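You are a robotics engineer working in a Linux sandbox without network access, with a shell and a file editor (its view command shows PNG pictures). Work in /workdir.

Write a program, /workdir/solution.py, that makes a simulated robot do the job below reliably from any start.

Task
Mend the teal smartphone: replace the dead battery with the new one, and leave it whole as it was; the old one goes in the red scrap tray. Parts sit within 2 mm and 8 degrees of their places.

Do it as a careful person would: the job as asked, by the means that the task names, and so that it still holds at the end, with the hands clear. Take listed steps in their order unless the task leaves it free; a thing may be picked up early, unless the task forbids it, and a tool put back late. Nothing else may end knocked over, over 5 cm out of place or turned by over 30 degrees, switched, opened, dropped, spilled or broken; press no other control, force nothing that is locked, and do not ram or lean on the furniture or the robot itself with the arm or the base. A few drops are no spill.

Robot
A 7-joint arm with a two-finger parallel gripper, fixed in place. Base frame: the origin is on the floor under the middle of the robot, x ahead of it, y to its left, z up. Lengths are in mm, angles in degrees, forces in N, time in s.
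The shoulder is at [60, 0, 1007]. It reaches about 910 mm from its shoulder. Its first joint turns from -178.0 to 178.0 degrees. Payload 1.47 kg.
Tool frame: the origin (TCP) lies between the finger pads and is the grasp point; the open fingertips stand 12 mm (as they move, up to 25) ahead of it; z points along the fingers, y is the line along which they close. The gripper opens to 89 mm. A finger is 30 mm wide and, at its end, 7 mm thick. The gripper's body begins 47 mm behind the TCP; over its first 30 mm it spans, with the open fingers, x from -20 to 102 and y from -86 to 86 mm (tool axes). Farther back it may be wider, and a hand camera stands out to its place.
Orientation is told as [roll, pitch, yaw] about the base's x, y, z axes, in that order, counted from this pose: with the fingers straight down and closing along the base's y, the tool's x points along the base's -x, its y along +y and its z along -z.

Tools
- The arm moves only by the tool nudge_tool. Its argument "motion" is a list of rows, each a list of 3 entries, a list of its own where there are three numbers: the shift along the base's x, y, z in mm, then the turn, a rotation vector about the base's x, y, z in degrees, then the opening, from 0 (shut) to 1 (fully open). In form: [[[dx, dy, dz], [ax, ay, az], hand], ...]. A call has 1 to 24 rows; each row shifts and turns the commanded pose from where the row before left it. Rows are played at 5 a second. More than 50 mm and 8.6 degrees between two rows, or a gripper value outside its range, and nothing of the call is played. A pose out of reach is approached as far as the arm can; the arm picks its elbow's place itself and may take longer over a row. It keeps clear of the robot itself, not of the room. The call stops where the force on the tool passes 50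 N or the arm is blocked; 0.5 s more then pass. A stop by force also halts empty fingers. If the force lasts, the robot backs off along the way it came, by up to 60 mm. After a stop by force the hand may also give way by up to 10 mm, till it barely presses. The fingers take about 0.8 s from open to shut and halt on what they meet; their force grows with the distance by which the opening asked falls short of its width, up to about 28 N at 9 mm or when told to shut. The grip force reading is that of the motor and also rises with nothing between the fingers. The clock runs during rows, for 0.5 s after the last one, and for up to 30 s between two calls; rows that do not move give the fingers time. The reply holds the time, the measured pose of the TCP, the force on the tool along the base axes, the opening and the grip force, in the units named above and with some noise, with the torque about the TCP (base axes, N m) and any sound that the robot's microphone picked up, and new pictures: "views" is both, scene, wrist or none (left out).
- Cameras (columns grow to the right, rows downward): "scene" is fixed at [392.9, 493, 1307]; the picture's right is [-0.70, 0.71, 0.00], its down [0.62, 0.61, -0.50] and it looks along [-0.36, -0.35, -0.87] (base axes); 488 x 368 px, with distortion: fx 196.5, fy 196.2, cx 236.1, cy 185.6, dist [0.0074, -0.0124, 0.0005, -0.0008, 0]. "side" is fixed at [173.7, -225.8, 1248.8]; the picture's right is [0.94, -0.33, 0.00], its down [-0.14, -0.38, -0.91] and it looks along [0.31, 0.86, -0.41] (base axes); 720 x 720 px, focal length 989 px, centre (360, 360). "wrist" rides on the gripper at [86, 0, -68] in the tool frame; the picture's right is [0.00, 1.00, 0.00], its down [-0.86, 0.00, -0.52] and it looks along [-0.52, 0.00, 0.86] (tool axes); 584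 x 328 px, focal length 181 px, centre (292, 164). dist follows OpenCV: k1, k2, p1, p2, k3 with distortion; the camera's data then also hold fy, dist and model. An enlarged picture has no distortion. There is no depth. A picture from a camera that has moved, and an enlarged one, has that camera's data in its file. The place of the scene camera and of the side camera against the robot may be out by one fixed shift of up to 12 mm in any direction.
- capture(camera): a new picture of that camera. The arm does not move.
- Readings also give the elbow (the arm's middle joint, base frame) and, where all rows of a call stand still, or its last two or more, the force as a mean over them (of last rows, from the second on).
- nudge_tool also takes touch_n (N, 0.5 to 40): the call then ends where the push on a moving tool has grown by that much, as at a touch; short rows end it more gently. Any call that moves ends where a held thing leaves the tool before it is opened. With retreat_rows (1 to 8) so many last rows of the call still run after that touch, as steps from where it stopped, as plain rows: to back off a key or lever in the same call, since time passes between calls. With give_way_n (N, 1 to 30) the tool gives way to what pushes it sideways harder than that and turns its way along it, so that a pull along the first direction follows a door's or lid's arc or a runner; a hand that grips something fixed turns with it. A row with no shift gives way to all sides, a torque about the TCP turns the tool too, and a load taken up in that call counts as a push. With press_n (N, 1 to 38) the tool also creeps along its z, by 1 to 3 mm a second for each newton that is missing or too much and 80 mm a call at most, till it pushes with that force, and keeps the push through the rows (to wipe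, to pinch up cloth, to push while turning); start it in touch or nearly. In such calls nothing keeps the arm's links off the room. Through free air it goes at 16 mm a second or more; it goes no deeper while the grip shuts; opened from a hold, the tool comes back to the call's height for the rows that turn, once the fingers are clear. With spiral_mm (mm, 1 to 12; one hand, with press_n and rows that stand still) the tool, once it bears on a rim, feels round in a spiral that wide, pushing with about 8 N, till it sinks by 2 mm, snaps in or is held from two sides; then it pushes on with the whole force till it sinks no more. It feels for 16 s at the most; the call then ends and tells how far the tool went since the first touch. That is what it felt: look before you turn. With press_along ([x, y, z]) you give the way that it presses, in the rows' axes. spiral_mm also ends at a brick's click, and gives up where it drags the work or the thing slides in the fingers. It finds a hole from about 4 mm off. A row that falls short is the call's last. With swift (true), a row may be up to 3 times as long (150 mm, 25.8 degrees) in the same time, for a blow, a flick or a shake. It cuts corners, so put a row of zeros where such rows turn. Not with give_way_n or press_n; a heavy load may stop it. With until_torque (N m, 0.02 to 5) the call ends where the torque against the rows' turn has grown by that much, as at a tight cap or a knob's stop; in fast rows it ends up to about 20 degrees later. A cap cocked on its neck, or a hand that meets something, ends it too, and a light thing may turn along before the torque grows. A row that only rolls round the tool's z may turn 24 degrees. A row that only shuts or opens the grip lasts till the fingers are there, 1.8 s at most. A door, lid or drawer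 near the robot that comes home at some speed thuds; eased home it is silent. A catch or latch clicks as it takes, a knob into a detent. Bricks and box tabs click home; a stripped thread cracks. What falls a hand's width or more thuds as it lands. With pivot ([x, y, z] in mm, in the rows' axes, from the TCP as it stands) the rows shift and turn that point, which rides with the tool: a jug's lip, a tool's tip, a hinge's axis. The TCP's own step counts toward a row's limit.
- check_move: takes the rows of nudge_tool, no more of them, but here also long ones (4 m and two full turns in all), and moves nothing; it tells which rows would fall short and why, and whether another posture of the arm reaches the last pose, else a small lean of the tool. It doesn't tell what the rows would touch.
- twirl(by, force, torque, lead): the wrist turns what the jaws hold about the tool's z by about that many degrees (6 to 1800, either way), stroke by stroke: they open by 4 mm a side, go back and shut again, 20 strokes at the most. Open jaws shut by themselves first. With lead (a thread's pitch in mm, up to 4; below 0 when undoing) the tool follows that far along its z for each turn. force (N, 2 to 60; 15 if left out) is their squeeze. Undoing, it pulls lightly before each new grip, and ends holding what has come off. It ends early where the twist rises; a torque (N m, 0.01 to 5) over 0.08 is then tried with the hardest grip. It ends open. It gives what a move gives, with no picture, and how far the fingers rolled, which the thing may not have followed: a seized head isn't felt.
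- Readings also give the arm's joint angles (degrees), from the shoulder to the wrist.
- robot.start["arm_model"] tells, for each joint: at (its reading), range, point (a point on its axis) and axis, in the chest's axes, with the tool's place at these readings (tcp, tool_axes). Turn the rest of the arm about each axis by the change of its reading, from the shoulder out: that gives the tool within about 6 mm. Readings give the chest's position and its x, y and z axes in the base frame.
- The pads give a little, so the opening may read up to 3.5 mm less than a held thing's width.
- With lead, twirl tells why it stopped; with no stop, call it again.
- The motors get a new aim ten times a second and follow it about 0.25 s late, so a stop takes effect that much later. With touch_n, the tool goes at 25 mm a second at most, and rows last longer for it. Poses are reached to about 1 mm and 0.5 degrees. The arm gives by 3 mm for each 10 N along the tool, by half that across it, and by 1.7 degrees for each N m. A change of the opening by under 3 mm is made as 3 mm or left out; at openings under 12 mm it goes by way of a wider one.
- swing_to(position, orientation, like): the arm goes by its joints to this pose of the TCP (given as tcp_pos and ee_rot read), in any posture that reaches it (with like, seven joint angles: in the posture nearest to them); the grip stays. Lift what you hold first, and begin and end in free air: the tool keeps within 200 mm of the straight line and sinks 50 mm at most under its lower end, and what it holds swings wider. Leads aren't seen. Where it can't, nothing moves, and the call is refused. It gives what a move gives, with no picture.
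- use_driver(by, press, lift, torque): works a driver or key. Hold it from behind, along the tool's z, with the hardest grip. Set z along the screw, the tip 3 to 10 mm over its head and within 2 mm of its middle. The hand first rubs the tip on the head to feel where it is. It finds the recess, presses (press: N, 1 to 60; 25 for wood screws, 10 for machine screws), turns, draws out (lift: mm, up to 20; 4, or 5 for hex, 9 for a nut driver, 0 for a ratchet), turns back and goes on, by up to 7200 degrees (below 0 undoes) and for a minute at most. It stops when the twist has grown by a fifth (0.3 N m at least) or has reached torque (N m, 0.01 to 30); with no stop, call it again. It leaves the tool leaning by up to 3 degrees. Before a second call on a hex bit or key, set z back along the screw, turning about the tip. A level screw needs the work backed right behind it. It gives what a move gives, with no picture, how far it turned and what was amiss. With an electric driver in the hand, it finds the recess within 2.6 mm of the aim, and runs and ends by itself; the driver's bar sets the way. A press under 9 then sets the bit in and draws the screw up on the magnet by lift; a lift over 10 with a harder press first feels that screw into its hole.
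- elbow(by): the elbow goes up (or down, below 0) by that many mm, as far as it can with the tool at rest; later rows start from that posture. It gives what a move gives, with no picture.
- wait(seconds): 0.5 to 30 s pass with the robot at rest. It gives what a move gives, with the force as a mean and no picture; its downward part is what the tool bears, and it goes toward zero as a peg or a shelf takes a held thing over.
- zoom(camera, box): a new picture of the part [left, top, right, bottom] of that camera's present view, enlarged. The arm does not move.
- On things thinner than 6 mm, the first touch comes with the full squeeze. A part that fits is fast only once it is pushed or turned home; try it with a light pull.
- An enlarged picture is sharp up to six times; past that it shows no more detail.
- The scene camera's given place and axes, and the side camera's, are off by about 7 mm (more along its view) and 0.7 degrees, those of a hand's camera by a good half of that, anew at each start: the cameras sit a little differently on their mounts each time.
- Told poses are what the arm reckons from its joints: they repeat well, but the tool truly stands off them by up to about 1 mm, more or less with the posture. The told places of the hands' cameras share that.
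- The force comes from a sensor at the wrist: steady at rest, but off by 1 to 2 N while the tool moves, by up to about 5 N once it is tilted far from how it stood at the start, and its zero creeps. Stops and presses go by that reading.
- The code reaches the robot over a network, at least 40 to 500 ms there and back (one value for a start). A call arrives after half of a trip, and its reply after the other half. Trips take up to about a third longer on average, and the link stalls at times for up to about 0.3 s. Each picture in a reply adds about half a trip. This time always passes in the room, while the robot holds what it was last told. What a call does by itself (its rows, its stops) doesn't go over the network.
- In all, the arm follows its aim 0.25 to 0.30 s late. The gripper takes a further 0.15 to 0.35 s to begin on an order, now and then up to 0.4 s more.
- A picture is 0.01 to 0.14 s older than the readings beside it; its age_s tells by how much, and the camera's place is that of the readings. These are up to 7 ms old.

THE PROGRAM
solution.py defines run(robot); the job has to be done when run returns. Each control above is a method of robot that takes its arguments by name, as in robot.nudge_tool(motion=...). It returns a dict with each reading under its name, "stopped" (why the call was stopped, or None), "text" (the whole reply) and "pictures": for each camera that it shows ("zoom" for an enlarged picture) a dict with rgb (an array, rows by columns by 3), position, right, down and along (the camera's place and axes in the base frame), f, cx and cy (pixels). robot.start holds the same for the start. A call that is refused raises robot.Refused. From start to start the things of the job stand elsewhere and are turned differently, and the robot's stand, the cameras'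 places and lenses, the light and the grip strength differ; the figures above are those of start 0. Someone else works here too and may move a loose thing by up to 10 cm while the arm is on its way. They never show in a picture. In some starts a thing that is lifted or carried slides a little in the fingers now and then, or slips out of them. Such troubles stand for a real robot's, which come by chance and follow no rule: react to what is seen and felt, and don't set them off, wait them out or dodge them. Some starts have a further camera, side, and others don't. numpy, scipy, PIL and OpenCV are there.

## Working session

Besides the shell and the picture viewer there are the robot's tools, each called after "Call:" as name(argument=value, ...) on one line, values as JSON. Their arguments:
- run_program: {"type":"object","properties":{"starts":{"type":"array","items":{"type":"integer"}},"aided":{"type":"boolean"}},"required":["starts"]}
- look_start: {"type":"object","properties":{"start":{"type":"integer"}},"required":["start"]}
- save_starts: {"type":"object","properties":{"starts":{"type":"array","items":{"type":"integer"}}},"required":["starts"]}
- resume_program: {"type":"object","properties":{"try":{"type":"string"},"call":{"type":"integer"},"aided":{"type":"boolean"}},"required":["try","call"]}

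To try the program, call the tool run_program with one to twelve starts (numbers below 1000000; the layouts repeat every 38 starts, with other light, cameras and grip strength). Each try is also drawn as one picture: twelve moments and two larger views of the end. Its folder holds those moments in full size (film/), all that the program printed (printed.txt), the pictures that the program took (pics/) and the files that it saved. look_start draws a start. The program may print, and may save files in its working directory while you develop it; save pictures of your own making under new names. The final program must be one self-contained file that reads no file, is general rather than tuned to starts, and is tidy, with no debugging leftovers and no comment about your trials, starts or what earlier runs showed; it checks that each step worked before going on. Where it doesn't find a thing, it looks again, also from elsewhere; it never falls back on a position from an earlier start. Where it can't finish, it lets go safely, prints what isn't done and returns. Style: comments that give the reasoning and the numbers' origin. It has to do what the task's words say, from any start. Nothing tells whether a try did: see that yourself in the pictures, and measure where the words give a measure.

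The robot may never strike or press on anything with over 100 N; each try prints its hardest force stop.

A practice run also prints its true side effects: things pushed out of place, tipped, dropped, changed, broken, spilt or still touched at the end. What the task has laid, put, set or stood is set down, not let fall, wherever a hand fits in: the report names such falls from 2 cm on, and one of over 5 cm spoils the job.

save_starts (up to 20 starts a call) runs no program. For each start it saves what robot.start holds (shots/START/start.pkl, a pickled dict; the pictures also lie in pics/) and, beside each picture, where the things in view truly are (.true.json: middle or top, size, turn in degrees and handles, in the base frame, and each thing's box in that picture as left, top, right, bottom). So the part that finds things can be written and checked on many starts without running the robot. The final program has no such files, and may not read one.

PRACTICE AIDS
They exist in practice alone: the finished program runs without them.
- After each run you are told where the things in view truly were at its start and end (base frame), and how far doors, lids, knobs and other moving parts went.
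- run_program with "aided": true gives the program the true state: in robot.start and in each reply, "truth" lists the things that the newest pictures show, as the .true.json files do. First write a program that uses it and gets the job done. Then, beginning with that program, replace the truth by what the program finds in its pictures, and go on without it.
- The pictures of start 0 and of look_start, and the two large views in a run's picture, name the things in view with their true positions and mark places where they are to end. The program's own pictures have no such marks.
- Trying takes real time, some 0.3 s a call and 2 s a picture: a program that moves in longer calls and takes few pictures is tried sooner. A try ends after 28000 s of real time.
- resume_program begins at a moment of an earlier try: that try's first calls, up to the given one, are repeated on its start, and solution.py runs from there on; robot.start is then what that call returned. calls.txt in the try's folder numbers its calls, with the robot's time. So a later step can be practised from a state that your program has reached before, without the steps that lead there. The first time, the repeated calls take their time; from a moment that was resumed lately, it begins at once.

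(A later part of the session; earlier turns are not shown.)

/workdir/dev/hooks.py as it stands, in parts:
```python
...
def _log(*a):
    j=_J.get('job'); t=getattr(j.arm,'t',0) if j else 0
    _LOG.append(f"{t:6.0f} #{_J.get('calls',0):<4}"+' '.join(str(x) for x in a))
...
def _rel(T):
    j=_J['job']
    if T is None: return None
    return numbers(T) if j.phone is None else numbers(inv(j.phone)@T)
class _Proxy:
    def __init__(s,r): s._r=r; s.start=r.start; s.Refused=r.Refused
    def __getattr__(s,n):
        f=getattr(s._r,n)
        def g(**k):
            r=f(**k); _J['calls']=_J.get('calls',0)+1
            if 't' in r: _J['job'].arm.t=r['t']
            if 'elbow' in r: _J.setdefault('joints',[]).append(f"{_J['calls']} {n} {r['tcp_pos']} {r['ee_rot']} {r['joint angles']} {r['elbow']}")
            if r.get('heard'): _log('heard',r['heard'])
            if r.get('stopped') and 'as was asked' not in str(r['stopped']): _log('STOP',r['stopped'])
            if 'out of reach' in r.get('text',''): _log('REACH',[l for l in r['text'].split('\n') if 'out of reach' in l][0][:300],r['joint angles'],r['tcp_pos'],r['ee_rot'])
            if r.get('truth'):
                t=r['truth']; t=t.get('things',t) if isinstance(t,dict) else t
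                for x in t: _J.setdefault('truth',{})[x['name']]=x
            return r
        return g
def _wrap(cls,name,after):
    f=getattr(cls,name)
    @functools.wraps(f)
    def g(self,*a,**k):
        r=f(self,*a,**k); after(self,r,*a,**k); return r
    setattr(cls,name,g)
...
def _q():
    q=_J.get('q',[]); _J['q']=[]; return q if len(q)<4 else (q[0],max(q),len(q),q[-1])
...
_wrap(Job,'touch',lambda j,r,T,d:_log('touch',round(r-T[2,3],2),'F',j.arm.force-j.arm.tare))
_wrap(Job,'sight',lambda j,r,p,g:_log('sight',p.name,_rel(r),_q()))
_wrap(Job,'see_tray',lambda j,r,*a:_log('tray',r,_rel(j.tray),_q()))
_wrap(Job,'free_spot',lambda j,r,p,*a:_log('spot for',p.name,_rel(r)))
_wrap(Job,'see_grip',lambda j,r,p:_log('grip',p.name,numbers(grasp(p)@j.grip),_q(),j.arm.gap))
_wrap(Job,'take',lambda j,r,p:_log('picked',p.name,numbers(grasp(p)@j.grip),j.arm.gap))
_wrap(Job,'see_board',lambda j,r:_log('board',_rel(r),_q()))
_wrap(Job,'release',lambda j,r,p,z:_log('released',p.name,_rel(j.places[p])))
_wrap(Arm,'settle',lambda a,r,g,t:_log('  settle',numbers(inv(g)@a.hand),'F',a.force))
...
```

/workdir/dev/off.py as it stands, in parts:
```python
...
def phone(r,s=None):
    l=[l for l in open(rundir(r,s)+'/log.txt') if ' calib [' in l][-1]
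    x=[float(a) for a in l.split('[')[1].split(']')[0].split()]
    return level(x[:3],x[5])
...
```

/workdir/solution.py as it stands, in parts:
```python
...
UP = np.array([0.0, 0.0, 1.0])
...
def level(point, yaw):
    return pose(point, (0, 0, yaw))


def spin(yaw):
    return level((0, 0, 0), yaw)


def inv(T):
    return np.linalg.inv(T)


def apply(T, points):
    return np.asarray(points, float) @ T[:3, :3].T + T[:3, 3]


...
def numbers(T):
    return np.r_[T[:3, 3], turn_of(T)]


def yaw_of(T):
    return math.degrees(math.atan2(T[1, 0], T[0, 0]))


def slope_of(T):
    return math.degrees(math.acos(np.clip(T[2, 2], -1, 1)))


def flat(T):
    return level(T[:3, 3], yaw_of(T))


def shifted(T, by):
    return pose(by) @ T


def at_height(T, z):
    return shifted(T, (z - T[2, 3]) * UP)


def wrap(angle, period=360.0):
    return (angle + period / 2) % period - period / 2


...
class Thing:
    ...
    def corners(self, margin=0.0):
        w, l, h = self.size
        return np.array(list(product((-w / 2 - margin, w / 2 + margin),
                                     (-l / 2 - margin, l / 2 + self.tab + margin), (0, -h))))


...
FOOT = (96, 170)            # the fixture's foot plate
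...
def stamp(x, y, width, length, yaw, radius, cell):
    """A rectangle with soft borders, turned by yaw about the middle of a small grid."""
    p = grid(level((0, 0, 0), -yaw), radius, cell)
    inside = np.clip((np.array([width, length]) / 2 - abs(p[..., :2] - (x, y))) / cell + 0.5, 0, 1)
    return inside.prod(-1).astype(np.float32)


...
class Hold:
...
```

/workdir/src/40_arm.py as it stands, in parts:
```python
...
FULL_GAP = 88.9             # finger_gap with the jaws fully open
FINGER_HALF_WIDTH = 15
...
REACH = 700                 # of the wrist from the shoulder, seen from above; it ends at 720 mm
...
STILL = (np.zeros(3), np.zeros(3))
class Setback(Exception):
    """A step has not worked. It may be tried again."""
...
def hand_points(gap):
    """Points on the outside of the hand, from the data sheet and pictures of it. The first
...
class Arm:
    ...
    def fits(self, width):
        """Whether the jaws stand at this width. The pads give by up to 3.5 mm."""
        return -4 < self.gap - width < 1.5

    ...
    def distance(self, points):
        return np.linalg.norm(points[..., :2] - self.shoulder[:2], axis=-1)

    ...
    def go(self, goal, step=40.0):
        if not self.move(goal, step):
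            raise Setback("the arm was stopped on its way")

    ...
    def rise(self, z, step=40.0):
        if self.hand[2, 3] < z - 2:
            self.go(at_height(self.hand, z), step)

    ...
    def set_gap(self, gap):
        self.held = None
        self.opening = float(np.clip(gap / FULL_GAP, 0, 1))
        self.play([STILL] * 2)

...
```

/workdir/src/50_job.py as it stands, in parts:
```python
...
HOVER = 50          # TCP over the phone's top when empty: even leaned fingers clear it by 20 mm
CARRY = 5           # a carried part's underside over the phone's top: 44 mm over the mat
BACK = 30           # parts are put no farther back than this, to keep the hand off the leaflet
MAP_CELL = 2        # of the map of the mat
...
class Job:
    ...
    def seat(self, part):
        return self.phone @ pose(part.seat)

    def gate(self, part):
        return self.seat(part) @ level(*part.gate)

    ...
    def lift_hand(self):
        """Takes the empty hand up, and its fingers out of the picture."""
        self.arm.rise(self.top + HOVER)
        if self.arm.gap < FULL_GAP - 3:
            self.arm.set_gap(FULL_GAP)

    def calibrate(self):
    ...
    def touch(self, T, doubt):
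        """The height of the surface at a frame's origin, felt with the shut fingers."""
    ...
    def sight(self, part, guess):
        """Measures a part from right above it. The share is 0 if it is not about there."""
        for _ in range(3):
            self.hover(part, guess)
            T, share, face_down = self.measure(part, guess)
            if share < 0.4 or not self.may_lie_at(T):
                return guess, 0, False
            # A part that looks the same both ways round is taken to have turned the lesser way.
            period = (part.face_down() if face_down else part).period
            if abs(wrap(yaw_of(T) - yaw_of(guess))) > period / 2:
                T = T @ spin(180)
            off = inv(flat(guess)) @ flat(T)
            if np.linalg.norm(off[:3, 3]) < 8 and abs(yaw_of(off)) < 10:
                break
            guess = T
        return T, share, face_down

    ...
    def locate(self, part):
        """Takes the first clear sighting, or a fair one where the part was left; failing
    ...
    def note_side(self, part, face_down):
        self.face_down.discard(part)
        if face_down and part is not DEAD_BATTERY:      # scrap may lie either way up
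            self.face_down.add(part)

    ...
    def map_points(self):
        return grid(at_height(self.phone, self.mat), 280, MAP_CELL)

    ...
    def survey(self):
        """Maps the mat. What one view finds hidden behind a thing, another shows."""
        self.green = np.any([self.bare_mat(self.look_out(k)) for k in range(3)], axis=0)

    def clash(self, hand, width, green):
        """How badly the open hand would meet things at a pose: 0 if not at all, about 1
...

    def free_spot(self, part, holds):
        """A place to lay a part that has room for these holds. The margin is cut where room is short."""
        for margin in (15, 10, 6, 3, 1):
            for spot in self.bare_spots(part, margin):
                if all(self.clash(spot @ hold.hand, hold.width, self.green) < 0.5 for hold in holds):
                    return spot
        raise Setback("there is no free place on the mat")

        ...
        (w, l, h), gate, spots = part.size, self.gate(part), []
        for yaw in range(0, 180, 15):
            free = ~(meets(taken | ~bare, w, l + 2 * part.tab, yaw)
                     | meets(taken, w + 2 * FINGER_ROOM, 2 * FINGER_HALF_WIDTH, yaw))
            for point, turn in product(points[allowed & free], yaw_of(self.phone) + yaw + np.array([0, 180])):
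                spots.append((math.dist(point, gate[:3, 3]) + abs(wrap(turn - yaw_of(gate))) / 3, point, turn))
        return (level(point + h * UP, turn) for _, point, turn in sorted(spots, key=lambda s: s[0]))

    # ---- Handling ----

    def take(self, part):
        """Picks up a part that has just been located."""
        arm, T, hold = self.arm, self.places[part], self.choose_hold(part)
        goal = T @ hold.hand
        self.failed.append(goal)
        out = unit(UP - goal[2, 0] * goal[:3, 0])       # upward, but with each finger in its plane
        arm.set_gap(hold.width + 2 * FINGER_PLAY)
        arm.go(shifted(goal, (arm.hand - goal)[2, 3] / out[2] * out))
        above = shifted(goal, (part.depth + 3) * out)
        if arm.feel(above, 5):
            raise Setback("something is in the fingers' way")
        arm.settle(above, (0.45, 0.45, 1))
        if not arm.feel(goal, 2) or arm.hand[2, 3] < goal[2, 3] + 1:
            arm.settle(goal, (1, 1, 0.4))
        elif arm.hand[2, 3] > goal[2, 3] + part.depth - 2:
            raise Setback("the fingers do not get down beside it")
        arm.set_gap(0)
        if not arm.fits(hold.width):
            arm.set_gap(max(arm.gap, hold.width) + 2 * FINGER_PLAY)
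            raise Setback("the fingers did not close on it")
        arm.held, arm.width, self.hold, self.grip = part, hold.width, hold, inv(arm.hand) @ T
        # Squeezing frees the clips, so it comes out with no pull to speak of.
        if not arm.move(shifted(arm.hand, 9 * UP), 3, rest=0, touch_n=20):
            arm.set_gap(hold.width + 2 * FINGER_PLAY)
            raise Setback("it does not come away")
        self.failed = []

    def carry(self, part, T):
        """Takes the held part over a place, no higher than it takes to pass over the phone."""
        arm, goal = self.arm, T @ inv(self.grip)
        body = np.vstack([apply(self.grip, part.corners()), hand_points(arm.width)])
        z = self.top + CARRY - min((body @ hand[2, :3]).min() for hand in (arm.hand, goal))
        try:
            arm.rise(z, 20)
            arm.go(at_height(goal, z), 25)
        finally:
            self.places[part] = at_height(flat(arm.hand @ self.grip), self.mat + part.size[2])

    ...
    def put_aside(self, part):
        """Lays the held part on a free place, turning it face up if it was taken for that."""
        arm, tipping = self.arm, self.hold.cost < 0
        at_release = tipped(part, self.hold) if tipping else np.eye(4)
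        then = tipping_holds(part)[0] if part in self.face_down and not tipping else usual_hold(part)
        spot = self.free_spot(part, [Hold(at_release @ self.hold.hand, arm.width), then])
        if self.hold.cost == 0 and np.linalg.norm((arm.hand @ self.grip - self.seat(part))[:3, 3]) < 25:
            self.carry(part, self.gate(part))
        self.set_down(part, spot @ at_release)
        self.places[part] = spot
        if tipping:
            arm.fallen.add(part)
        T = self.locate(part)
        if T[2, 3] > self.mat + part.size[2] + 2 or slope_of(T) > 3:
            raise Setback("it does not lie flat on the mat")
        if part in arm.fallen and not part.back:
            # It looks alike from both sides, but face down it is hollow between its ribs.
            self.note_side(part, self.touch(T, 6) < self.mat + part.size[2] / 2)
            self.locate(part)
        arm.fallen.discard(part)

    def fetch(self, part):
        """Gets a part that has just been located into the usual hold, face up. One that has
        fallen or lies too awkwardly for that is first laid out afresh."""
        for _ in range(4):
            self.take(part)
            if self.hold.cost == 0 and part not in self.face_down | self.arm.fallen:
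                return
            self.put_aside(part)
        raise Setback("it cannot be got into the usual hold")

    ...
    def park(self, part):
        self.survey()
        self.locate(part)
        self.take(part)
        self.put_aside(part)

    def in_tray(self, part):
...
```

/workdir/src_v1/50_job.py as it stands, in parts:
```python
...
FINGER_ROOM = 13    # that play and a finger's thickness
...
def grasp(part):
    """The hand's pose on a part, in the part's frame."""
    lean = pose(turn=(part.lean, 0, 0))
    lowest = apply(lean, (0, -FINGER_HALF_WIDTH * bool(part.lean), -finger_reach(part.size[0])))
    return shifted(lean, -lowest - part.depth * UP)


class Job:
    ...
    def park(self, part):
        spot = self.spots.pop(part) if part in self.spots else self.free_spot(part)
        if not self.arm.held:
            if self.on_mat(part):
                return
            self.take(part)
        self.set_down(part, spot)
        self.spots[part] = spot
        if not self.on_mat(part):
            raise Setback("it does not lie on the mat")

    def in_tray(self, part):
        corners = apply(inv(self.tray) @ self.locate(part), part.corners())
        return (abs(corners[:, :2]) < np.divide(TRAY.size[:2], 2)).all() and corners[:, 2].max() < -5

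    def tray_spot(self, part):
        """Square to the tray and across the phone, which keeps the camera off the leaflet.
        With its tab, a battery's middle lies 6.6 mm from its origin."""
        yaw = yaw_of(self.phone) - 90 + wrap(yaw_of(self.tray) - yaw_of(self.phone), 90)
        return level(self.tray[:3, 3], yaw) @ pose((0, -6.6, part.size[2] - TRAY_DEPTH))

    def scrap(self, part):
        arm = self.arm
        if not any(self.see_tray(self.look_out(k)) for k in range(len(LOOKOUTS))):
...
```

```bash
cd /workdir && python3 - <<'E'
p='/workdir/src/50_job.py'; s=open(p).read()
def rep(a,b):
    global s
    assert s.count(a)==1,(s.count(a),a)
    s=s.replace(a,b)
rep('''        """Takes the empty hand up, and its fingers out of the picture."""
        self.arm.rise(self.top + HOVER)
        if self.arm.gap < FULL_GAP - 3:
            self.arm.set_gap(FULL_GAP)
''','''        """Takes the empty hand up, sets it upright and opens its fingers out of the picture."""
        arm = self.arm
        arm.rise(self.top + HOVER)
        if slope_of(arm.hand) > 5:
            arm.go(flat(arm.hand))
        if arm.gap < FULL_GAP - 3:
            arm.set_gap(FULL_GAP)
''')
rep('''            # A part that looks the same both ways round''','''            T = shifted(T, max(0, self.mat - apply(T, part.corners())[:, 2].min() - 1) * UP)
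            # A part that looks the same both ways round''')
a=s.index('    def free_spot('); b=s.index('    # ---- Handling ----')
s=s[:a]+'''    def free_spot(self, part, near, holds):
        """A place to lay a part, near a pose and with room for these holds. The margin
        around it is cut where room is short."""
        points = self.map_points()
        labels, _ = ndimage.label(self.green)
        bare = labels == np.bincount(labels[self.green]).argmax()
        # Beyond the mat's border no part is laid, but the fingers may stand there.
        border = cv2.convexHull(cv2.findNonZero(bare.astype(np.uint8)))
        whole = cv2.fillConvexPoly(np.zeros(bare.shape, np.uint8), border, 1)
        taken = ndimage.binary_erosion(whole, iterations=2) & ~bare
        for other, T in self.places.items():
            if other is not part:           # the fingers have to get at the others again
                x, y, _ = abs(apply(inv(T), points)).transpose(2, 0, 1)
                taken |= (x < other.size[0] / 2) & (y < other.size[1] / 2 + other.tab)
                taken |= (x < other.size[0] / 2 + FINGER_ROOM) & (y < FINGER_HALF_WIDTH)
        x, y, _ = apply(inv(self.phone), points).transpose(2, 0, 1)
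        taken |= (abs(x) < FOOT[0] / 2) & (abs(y) < FOOT[1] / 2)
        allowed = (self.arm.distance(points) < REACH) & (y < BACK) & (np.round([x, y]) % 4 == 0).all(0)

        def meets(obstacles, width, length, yaw):
            return signal.fftconvolve(obstacles, stamp(0, 0, width, length, yaw, 96, MAP_CELL), "same") > 0.5

        def spots(margin):
            w, l, h = part.size
            for yaw in range(0, 180, 15):
                free = ~(meets(taken | ~bare, w + 2 * margin, l + 2 * (part.tab + margin), yaw)
                         | meets(taken, w + 2 * (FINGER_ROOM + margin), 2 * (FINGER_HALF_WIDTH + margin), yaw))
                yield from product(points[allowed & free] + h * UP, yaw_of(self.phone) + yaw + np.array([0, 180]))

        origin, heading = near[:3, 3], yaw_of(near)
        for margin in (15, 10, 6, 3, 1):
            for point, yaw in sorted(spots(margin), key=lambda s: math.dist(s[0], origin) + abs(wrap(s[1] - heading)) / 3):
                spot = level(point, yaw)
                if all(self.clash(spot @ hold.hand, hold.width, ~taken) < 0.5 for hold in holds):
                    return spot
        raise Setback("there is no free place on the mat")

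'''+s[b:]
rep('''        arm.go(shifted(goal, (arm.hand - goal)[2, 3] / out[2] * out))
''','''        start = shifted(goal, (arm.hand - goal)[2, 3] / out[2] * out)
        if hold.cost:
            arm.go(flat(start))         # turned upright, the hand does not swing its wrist wide
        arm.go(start)
''')
rep('''        body = np.vstack([apply(self.grip, part.corners()), hand_points(arm.width)])
        z = self.top + CARRY - min((body @ hand[2, :3]).min() for hand in (arm.hand, goal))
        try:
            arm.rise(z, 20)
            arm.go(at_height(goal, z), 25)
''','''        way = [goal]
        if self.hold.cost and abs(wrap(yaw_of(goal) - yaw_of(arm.hand))) > 25:
            way = [flat(arm.hand), flat(goal), goal]
        body = np.vstack([apply(self.grip, part.corners()), hand_points(arm.width)])
        z = self.top + CARRY - min((body @ hand[2, :3]).min() for hand in [arm.hand] + way)
        try:
            arm.rise(z, 20)
            for hand in way:
                arm.go(at_height(hand, z), 25)
''')
rep('''        spot = self.free_spot(part, [Hold(at_release @ self.hold.hand, arm.width), then])
        if self.hold.cost == 0 and np.linalg.norm((arm.hand @ self.grip - self.seat(part))[:3, 3]) < 25:
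            self.carry(part, self.gate(part))
''','''        here = arm.hand @ self.grip
        leaving = self.hold.cost == 0 and np.linalg.norm((here - self.seat(part))[:3, 3]) < 25
        spot = self.free_spot(part, self.gate(part) if leaving else here,
                              [Hold(at_release @ self.hold.hand, arm.width), then])
        if leaving:
            self.carry(part, self.gate(part))
''')
rep('''        T = self.locate(part)
        if T[2, 3] > self.mat + part.size[2] + 2 or slope_of(T) > 3:
            raise Setback("it does not lie flat on the mat")
        if part in arm.fallen and not part.back:
            # It looks alike from both sides, but face down it is hollow between its ribs.
            self.note_side(part, self.touch(T, 6) < self.mat + part.size[2] / 2)
            self.locate(part)
        arm.fallen.discard(part)
''','''        if not self.on_mat(part):
            raise Setback("it does not lie flat on the mat")
        if self.side_in_doubt(part):
            # Face down, the bracket is hollow between its ribs.
            self.note_side(part, self.touch(self.places[part], 6) < self.mat + part.size[2] / 2)
            self.locate(part)
        arm.fallen.discard(part)

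    def on_mat(self, part):
        T = self.locate(part)
        return T[2, 3] < self.mat + part.size[2] + 2 and slope_of(T) < 3

    def side_in_doubt(self, part):
        return part in self.arm.fallen and not part.back
''')
rep('''        """Gets a part that has just been located into the usual hold, face up. One that has
        fallen or lies too awkwardly for that is first laid out afresh."""''','''        """Gets a part that has just been located into the usual hold, face up. One that
        lies too awkwardly for that is first laid out afresh."""''')
rep("part not in self.face_down | self.arm.fallen:","part not in self.face_down and not self.side_in_doubt(part):")
rep('''        self.survey()
        self.locate(part)
        self.take(part)
        self.put_aside(part)
''','''        self.survey()
        if not self.on_mat(part) or part in self.arm.fallen:
            self.take(part)
            self.put_aside(part)
''')
open(p,'w').write(s)
p='/workdir/src/40_arm.py'; s=open(p).read()
rep("self.gap - width < 1.5","self.gap - width < 2.5")
open(p,'w').write(s)

p='/workdir/dev/hooks.py'; s=open(p).read()
rep("_wrap(Job,'sight',lambda j,r,p,g:_log('sight',p.name,_rel(r),_q()))","_wrap(Job,'sight',lambda j,r,p,g:_log('sight',p.name,_rel(r[0]),'q%.2f'%r[1],'DOWN'*r[2],'n',len(_J.pop('q',[])),_tr(p)))")
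rep("numbers(grasp(p)@j.grip),_q()","numbers(j.hold.hand@j.grip),_q()")
rep("_wrap(Job,'take',lambda j,r,p:_log('picked',p.name,numbers(grasp(p)@j.grip),j.arm.gap))","_wrap(Job,'take',lambda j,r,p:_log('picked',p.name,numbers(j.hold.hand@j.grip),j.arm.gap))\n_wrap(Job,'choose_hold',lambda j,r,p:r.cost and _log('HOLD',p.name,'turn',r.turn,numbers(spin(-r.turn)@r.hand)[[1,3]].round(),'cost %.1f'%r.cost,'slope %.0f'%slope_of(j.places[p]@r.hand)))")
rep("_wrap(Job,'release',lambda j,r,p,z:_log('released',p.name,_rel(j.places[p])))","_wrap(Job,'release',lambda j,r:_log('released'))")
rep("class _Proxy:","""def _tr(p):
    t=_J.get('truth',{}).get({'cover':'smartphone cover'}.get(p.name,p.name)); j=_J['job']
    return '' if not t else f"T{apply(inv(j.phone),t['centre']).round().astype(int).tolist()} y{wrap(t['yaw']-45):.0f} t{t.get('tilt',0)}"
class _Proxy:""")
open(p,'w').write(s)
E
cat > dev/slips.py <<'E'

# ===== practice only: let go of parts on the way, to exercise the recovery =====
import random
_S={'left':None,'n':0,'hit':set()}
_take=Job.take
def _t(self,part):
    _S['left']=None; _take(self,part)
    rng=_S.setdefault('rng',random.Random(str(self.robot.start['joint angles'])+SEED))
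    seated=np.linalg.norm((self.places[part]-self.seat(part))[:3,3])<5
    key=(part.name,_J['step'])
    if key not in _S['hit'] and _S['n']<MOST:
        _S['hit'].add(key)
        if rng.random()<CHANCE: _S['left']=rng.uniform(*(OUT if seated else IN)); _S['way']='out' if seated else 'in'
Job.take=_t
_persist=Job.persist
def _ps(self,what,*a): _J['step']=what; return _persist(self,what,*a)
Job.persist=_ps
_play2=Arm.play
def _p2(self,steps,**o):
    if not(self.held and _S['left'] is not None and not o): return _play2(self,steps,**o) if sys._getframe(1).f_code.co_name!='push' else _pushlog(self,steps,**o)
    j=_J['job']; at=(self.hand@j.grip)[:3,3].copy(); seat=j.seat(self.held)[:2,3]
    for k,(d,w) in enumerate(steps):
        for f in np.linspace(.1,1,10):
            r=np.linalg.norm((at+f*np.array(d))[:2]-seat)
            if (r>_S['left'] if _S['way']=='out' else r<_S['left']):
                _S['left']=None; _S['n']+=1; part=self.held
                _play2(self,list(steps[:k])+[(f*np.array(d),f*np.array(w))])
                _log('DROP',part.name,_S['way'],_rel(self.hand@j.grip).round()); _BRIEF.append(f'[drop {part.name[:7]} {_S["way"]} {r:.0f}]')
                j.robot.nudge_tool(motion=[[[0,0,0],[0,0,0],min(1,(self.width+8)/FULL_GAP)]]*3)
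                return _play2(self,[STILL]*3)
        at+=d
    return _play2(self,steps,**o)
def _pushlog(self,steps,**o):
    r=_play2(self,steps,**o); j=_J['job']; _log('    push',_rel(self.hand@j.grip if self.held else self.hand)[[0,1,2,5]],'F',(self.force-self.tare)@j.phone[:3,:3]); return r
Arm.play=_p2
E
cat > dev/slipbuild.sh <<'E'
#!/bin/sh
# slipbuild.sh seed chance most lo hi
cd /workdir
cat src/*.py dev/hooks.py > solution.py
echo "SEED='$1'; CHANCE=$2; MOST=$3; OUT=IN=($4,$5)" >> solution.py
cat dev/slips.py >> solution.py
python3 -m py_compile solution.py
E
chmod +x dev/slipbuild.sh; dev/build.sh; sed -i "s/ st \\\\\[|settle|ba max'/ st \\\\[|settle|ba max|  push|board|released|heard|touch'/" dev/lg.sh; cat dev/lg.sh
```

```text
#!/bin/sh
# lg.sh run start [from to]
d=$(ls -d /workdir/runs/$(printf %03d $1)_start$2)
grep -v -E ' st \[|settle|ba max|  push|board|released|heard|touch' $d/log.txt | awk -v a=${3:-0} -v b=${4:-99999} '$1>=a && $1<=b' | cut -c1-170
```

Call:
run_program(starts=[0,3,8,14], aided=true)

```text
start 0: the program ran to its end; ended at 575 s after 388 calls; force stops 0; side effects: none; picture: runs/031_start0/film.png
truly, at the start (base frame, mm): new battery middle [343.0, 417.0, 754.0], turned 56.0 degrees; smartphone cover middle [424.0, 580.0, 775.0], turned 45.0 degrees; red scrap tray top [272.0, 513.0, 744.0], turned 45.0 degrees; battery rest middle [348.0, 414.0, 746.0], turned 56.0 degrees; scrap tray middle [272.0, 513.0, 752.0], turned 45.0 degrees
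truly, at the end (base frame, mm): new battery middle [428.0, 576.0, 773.0], turned 45.0 degrees; smartphone cover middle [424.0, 580.0, 775.0], turned 45.0 degrees; dead battery middle [279.0, 519.0, 746.0], turned -45.0 degrees; red scrap tray top [272.0, 513.0, 744.0], turned 45.0 degrees; scrap tray middle [272.0, 513.0, 752.0], turned 45.0 degrees; battery rest middle [348.0, 414.0, 746.0], turned 56.0 degrees; smartphone leaflet middle [247.0, 794.0, 873.0], turned 46.0 degrees; polishing cloth middle [652.0, 831.0, 758.0], its own corners [[708.0, 819.0, 741.0], [695.0, 898.0, 751.0], [525.0, 826.0, 741.0], [667.0, 770.0, 741.0]], 24% lying open
 cpu 16

start 3: the program ran to its end; ended at 575 s after 431 calls; force stops 0; side effects: none; picture: runs/031_start3/film.png
truly, at the start (base frame, mm): new battery middle [334.0, 414.0, 754.0], turned 34.0 degrees; smartphone cover middle [424.0, 580.0, 775.0], turned 45.0 degrees; red scrap tray top [272.0, 513.0, 744.0], turned 45.0 degrees; battery rest middle [337.0, 408.0, 746.0], turned 34.0 degrees
truly, at the end (base frame, mm): new battery middle [428.0, 576.0, 773.0], turned 45.0 degrees; smartphone cover middle [424.0, 580.0, 775.0], turned 45.0 degrees; dead battery middle [278.0, 519.0, 746.0], turned -45.0 degrees; red scrap tray top [272.0, 513.0, 744.0], turned 45.0 degrees; scrap tray middle [272.0, 513.0, 752.0], turned 45.0 degrees; battery rest middle [337.0, 408.0, 746.0], turned 34.0 degrees; smartphone leaflet middle [286.0, 830.0, 873.0], turned 43.0 degrees; polishing cloth middle [652.0, 831.0, 758.0], its own corners [[708.0, 819.0, 741.0], [695.0, 898.0, 751.0], [525.0, 826.0, 741.0], [667.0, 770.0, 741.0]], 24% lying open
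Setback (refit the connector bracket): it sits askew in the fingers cpu 23

start 8: the program ran to its end; ended at 679 s after 431 calls; force stops 0; side effects: none; picture: runs/031_start8/film.png
truly, at the start (base frame, mm): new battery middle [233.0, 279.0, 754.0], turned 26.0 degrees; smartphone cover middle [318.0, 474.0, 775.0], turned 45.0 degrees; red scrap tray top [166.0, 407.0, 744.0], turned 45.0 degrees; battery rest middle [236.0, 274.0, 746.0], turned 26.0 degrees; scrap tray middle [166.0, 407.0, 752.0], turned 45.0 degrees
truly, at the end (base frame, mm): new battery middle [322.0, 470.0, 773.0], turned 45.0 degrees; smartphone cover middle [318.0, 474.0, 775.0], turned 45.0 degrees; dead battery middle [172.0, 413.0, 746.0], turned -45.0 degrees; red scrap tray top [166.0, 407.0, 744.0], turned 45.0 degrees; scrap tray middle [166.0, 407.0, 752.0], turned 45.0 degrees; smartphone leaflet middle [160.0, 653.0, 873.0], turned 44.0 degrees; battery rest middle [236.0, 274.0, 746.0], turned 26.0 degrees; polishing cloth middle [546.0, 725.0, 758.0], its own corners [[602.0, 713.0, 741.0], [589.0, 792.0, 751.0], [419.0, 720.0, 741.0], [561.0, 664.0, 741.0]], 24% lying open
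truly, parts that move: door lever turns from 0 (shut) to 40 (open) degrees: -0 at the start, -0 to -0 on the way, -0 at the end
Setback (put the dead battery in the scrap tray): it slipped out of the fingers | Setback (put the dead battery in the scrap tray): it slipped out of the fingers | Setback (refit the coil plate): it slipped out of the fingers cpu 68

start 14: the program ran to its end; ended at 464 s after 360 calls; force stops 0; side effects: none; picture: runs/031_start14/film.png
truly, at the start (base frame, mm): new battery middle [431.0, 366.0, 754.0], turned 66.0 degrees; smartphone cover middle [424.0, 509.0, 775.0], turned 45.0 degrees; red scrap tray top [272.0, 442.0, 744.0], turned 45.0 degrees; scrap tray middle [272.0, 442.0, 752.0], turned 45.0 degrees; battery rest middle [437.0, 363.0, 746.0], turned 66.0 degrees; smartphone leaflet middle [229.0, 671.0, 873.0], turned 49.0 degrees; door lever middle [-200.0, 467.0, 1021.0], turned to -0.0 degrees (shut 0.0, open 40.0)
truly, at the end (base frame, mm): new battery middle [428.0, 506.0, 773.0], turned 45.0 degrees; coil plate middle [433.0, 501.0, 774.0], turned 45.0 degrees; connector bracket middle [405.0, 528.0, 775.0], turned 45.0 degrees; smartphone cover middle [353.0, 297.0, 744.0], turned 45.0 degrees; dead battery middle [277.0, 447.0, 746.0], turned -45.0 degrees; red scrap tray top [272.0, 442.0, 744.0], turned 45.0 degrees; battery rest middle [437.0, 363.0, 746.0], turned 66.0 degrees; scrap tray middle [272.0, 442.0, 752.0], turned 45.0 degrees; smartphone leaflet middle [229.0, 671.0, 873.0], turned 49.0 degrees
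truly, parts that move: door lever turns from 0 (shut) to 40 (open) degrees: -0 at the start, -0 to -0 on the way, -0 at the end
Setback (refit the cover): there is no free place on the mat | Setback (refit the cover): there is no free place on the mat | Setback (refit the cover): there is no free place on the mat | Setback (refit the cover): there is no free place on the mat | Setback (refit the cover): there is no free place on the mat | Setback (refit the cover): there is no free place on the mat | Setback (refit the cover): there is no free place on the mat | Setback (refit the cover): there is no free place on the mat | Not done: refit the cover | Setback (stand clear): there is no free place on the mat | Setback (stand clear): there is no free place on the mat | Setback (stand clear): there is no free place on t cpu 26
```

```bash
cd /workdir && cat src/10_geom.py src/20_parts.py
```

```text
import math
from contextlib import suppress
from dataclasses import dataclass, replace
from itertools import chain, product

import cv2
import numpy as np
from scipy import ndimage, signal
from scipy.optimize import least_squares
from scipy.spatial.transform import Rotation

# --------------------------------------------------------------------------
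# Frames. A pose is a 4 x 4 matrix in mm; angles are in degrees.
# --------------------------------------------------------------------------

UP = np.array([0.0, 0.0, 1.0])


def pose(shift=(0, 0, 0), turn=(0, 0, 0)):
    """The pose with this origin and this rotation vector."""
    T = np.eye(4)
    T[:3, :3] = Rotation.from_rotvec(np.asarray(turn, float), degrees=True).as_matrix()
    T[:3, 3] = shift
    return T


def level(point, yaw):
    return pose(point, (0, 0, yaw))


def spin(yaw):
    return level((0, 0, 0), yaw)


def inv(T):
    return np.linalg.inv(T)


def apply(T, points):
    return np.asarray(points, float) @ T[:3, :3].T + T[:3, 3]


def turn_of(T):
    return Rotation.from_matrix(T[:3, :3]).as_rotvec(degrees=True)


def numbers(T):
    return np.r_[T[:3, 3], turn_of(T)]


def yaw_of(T):
    return math.degrees(math.atan2(T[1, 0], T[0, 0]))


def slope_of(T):
    return math.degrees(math.acos(np.clip(T[2, 2], -1, 1)))


def flat(T):
    return level(T[:3, 3], yaw_of(T))


def shifted(T, by):
    return pose(by) @ T


def at_height(T, z):
    return shifted(T, (z - T[2, 3]) * UP)


def wrap(angle, period=360.0):
    return (angle + period / 2) % period - period / 2


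def unit(v):
    return v / np.linalg.norm(v, axis=-1, keepdims=True)


# --------------------------------------------------------------------------
# The things of the job. Each has its origin in the middle of its top face, y
# toward the phone's camera end, z up. All sizes were measured on the parts, in
# close pictures from several sides and by touch.
# --------------------------------------------------------------------------

MAT_RGB = np.array([100.0, 130.0, 108.0])   # pictures are balanced so that the mat reads this

# For finding things roughly: hue and its tolerance, then the range of saturation.
# Glare adds white, which lowers the saturation but keeps the hue.
COLOURS = {
    "mat": (137, 25, 0.10, 0.40),
    "teal": (183, 18, 0.17, 1),
    "blue": (222, 16, 0.25, 1),
    "orange": (25, 9, 0.30, 1),
    "red": (2, 11, 0.35, 1),
    "grey": (0, 180, 0, 0.14),
}

# For finding edges exactly: mixes of R, G and B that are higher inside a shape than outside.
COOL = (-1, 0, 1)           # teal or blue against anything else
WARM = (1, -0.5, -0.5)      # orange or red
METAL = (1, -1, 0.3)        # any grey against green; the mat reads 0 in light and shade alike
GREEN = (-1, 1, 0)
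DARK = (-0.6, -0.4, 0)
AMBER = (0.3, 0.7, -1)      # orange, against the red tray too
RED = (1, -0.3, 0)          # a red or white label against dark grey or blue


def rectangle(centre, width, length, mix, wall=0.0, fillet=0.0, corner=1.5):
    """Edge points on a level rectangle, each as x, y, z, outward x and y, height of
    the wall under it, radius of its fillet, colour mix. Corners are left out."""
    rows = []
    for nx, ny in ((-1, 0), (1, 0), (0, 1), (0, -1)):
        half = (length if nx else width) / 2 - corner
        for s in np.linspace(-half, half, round(3 * math.sqrt(half))):
            point = np.add(centre, (nx * width / 2 + s * ny, ny * length / 2 + s * nx, 0))
            rows.append([*point, nx, ny, wall, fillet, *mix])
    return np.array(rows)


def circle(centre, radius, mix):
    angles = np.linspace(0, 2 * np.pi, round(9 * math.sqrt(radius)), endpoint=False)
    return np.array([[*np.add(centre, (radius * c, radius * s, 0)), c, s, 0, 0, *mix]
                     for c, s in zip(np.cos(angles), np.sin(angles))])


@dataclass(eq=False)
class Thing:
    name: str
    size: tuple                 # width (the jaws take it across this), length, height
    outline: np.ndarray         # edges that show whichever side is up
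    patches: list               # colour, x, y, width, length, weight: its rough look from above
    marks: tuple = ()           # edges that show only with its face up
    back: list = None           # its patches with its face down, if it then looks different
    period: int = 360           # it looks the same when turned by this
    tab: float = 0              # how far a tab stands out at its end
    seat: tuple = (0, 0, 0)     # its origin in the phone's frame
    gate: tuple = ((0, 0, 0), 0)    # shift and yaw from its seat by which it leaves and comes back
    depth: float = 0            # fingertips go this far below its top, 1.2 mm short of the floor
    lean: float = 0             # of the hand, about the jaws' line
    room: float = 0             # how far along it the fingers may sit off the middle in the phone
    snap: float = 0             # the most it is pushed to make its clips catch; 0: it has none

    @property
    def edges(self):
        return np.vstack([self.outline, *self.marks])

    def face_down(self):
        """The same thing with its back taken for its top. Of the marks only a tab is left."""
        if self.tab:
            return replace(self, patches=self.back, marks=(battery_tab(-1),))
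        return replace(self, patches=self.back, marks=(), period=180)

    def corners(self, margin=0.0):
        w, l, h = self.size
        return np.array(list(product((-w / 2 - margin, w / 2 + margin),
                                     (-l / 2 - margin, l / 2 + self.tab + margin), (0, -h))))


def plain(colour, width, length):
    """Patches for a rectangle of one colour with none of that colour around it."""
    whole = (width + 20) * (length + 20)
    weight = 1 / (1 - width * length / whole)
    return [(colour, 0, 0, width, length, weight), (colour, 0, 0, width + 20, length + 20, -weight)]


def battery_tab(side):
    """The orange tab as seen from the battery's face (1) or its back (-1)."""
    edges = rectangle((5.95 * side, 35.6, min(side, 0)), 10, 13.2, AMBER, corner=1)
    return edges[edges[:, 4] > -1]          # its near end runs into the cell


# The phone's frame is that of its seated cover. The cover passes the phone's edge end first:
# should it slip there, it can neither roll over nor come to lean on its long side.
COVER = Thing(
    "cover", (59, 124, 8),
    rectangle((0, 0, 0), 59, 124, COOL, wall=8, fillet=0.1, corner=10),
    [("teal", 0, 0, 59, 124, 2), ("teal", 0, 0, 85, 150, -1.7),
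     ("teal", -15, 47.7, 12, 12, -0.2), ("teal", 15, -47.7, 12, 12, 0.2)],
    marks=(circle((-15.1, 47.66, 0.15), 6.63, METAL), circle((-15.1, 47.66, 0.15), 4.89, DARK),
           circle((-3.06, 47.68, 0), 2.12, METAL)),
    back=plain("teal", 59, 124), gate=((0, -140, 0), 0), depth=6.5, room=15, snap=36)

# The closed phone from afar: the cover, with mat around it.
PHONE = replace(COVER, patches=COVER.patches + [("mat", 0, 0, 170, 230, 0.8)])

COIL = Thing(
    "coil plate", (48, 50, 6),
    rectangle((0, 0, 0), 48, 50, DARK, wall=1.2, corner=2),
    [("orange", 0, 0, 34, 34, 1.6), ("orange", 0, 0, 13, 13, -0.5), ("orange", 0, 0, 60, 60, -0.9),
     ("mat", 0, 0, 48, 50, -1)],
    marks=(circle((0, 0, 0), 20.05, WARM), circle((0, 0, 0), 8.84, np.negative(WARM))),
    back=plain("grey", 48, 50), period=180, seat=(0, -12.6, -1.9), depth=4.8, room=8)

# Upright fingers (30 mm wide) would stand on the battery and the camera module. Leaned by
# 30 degrees, only a corner of each goes down, into the 6 mm gap between the bracket's ribs.
# It passes the phone's edge broadside, so that it overhangs the edge for the shortest way.
BRACKET = Thing(
    "connector bracket", (36, 12, 4.5),
    rectangle((0, 0, 0), 35.7, 11.95, METAL, corner=1),
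    [("grey", 0, 0, 36, 12, 1.5), ("grey", 0, 0, 50, 26, -1.5)],
    period=180, seat=(0, 26.5, -1.8), gate=((0, 0, 0), -90), depth=3.4, lean=30, room=1.2, snap=26)

DEAD_BATTERY = Thing(
    "dead battery", (42, 58, 4.6),
    rectangle((0, 0, 0), 42, 58, DARK, wall=4.6, fillet=0.75, corner=8),
    [("orange", 6, 35.6, 10, 13, 0.3), ("red", 0, -9.55, 30, 12, 0.7), ("red", 0, 0, 42, 58, -0.5),
     ("grey", 0, 0, 42, 58, 0.45), ("grey", 0, -9.55, 30, 12, -0.3)],
    marks=(battery_tab(1), rectangle((0, -9.55, 0), 30.6, 12.1, RED, corner=1)),
    back=plain("grey", 42, 58) + [("orange", -6, 35.6, 10, 13, 0.3)],
    tab=13.2, seat=(0, -12.6, -3.6), depth=3.3, room=3.5)

NEW_BATTERY = replace(
    DEAD_BATTERY, name="new battery",
    outline=rectangle((0, 0, 0), 42, 58, COOL, wall=4.6, fillet=0.75, corner=2),
    patches=[("blue", 0, 0, 42, 58, 1.7), ("blue", 0, 0, 62, 78, -1.4), ("orange", 6, 35.6, 10, 13, 0.3)],
    marks=(battery_tab(1), rectangle((0, -15.75, 0), 26.85, 10.8, RED, corner=1)),
    back=plain("blue", 42, 58) + [("orange", -6, 35.6, 10, 13, 0.3)])

TRAY = Thing(
    "scrap tray", (120, 110, 25),
    rectangle((0, 0, 0), 120, 110, WARM, wall=14, fillet=1, corner=15),
    [("red", 0, 0, 120, 110, 2.3), ("red", 0, 0, 160, 150, -2.3)],
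    period=180)

# What stays in the open phone, in the phone's frame: camera module, lens, shield, board edges.
BOARD = np.vstack([
    rectangle((-15, 47.5, -2.1), 13, 13, METAL), circle((-15, 47.5, -1.44), 3.98, DARK),
    rectangle((11.57, 46.96, -4.64), 19, 13, METAL),
    [row for row in rectangle((0, 40, -6.1), 50, 36, GREEN) if row[3]]])

BENCH = 740                 # a usual bench height; only a first guess for the search
PHONE_HEIGHT = 39           # of the cover's top over the mat, in its fixture
FOOT = (96, 170)            # the fixture's foot plate
FIXTURE = [(62, 126), (42, 184)]    # outlines of the phone, and of its clamps with their screw
FIXTURE_HEIGHT = 31         # of the clamps and the open phone's rim
TRAY_FLOOR = 4
CLUTTER = 10                # the foot plate, the parts and the battery rest are about this high
LEAFLET = 115               # it stands farther back than this, and leans back 7 mm in 10
```

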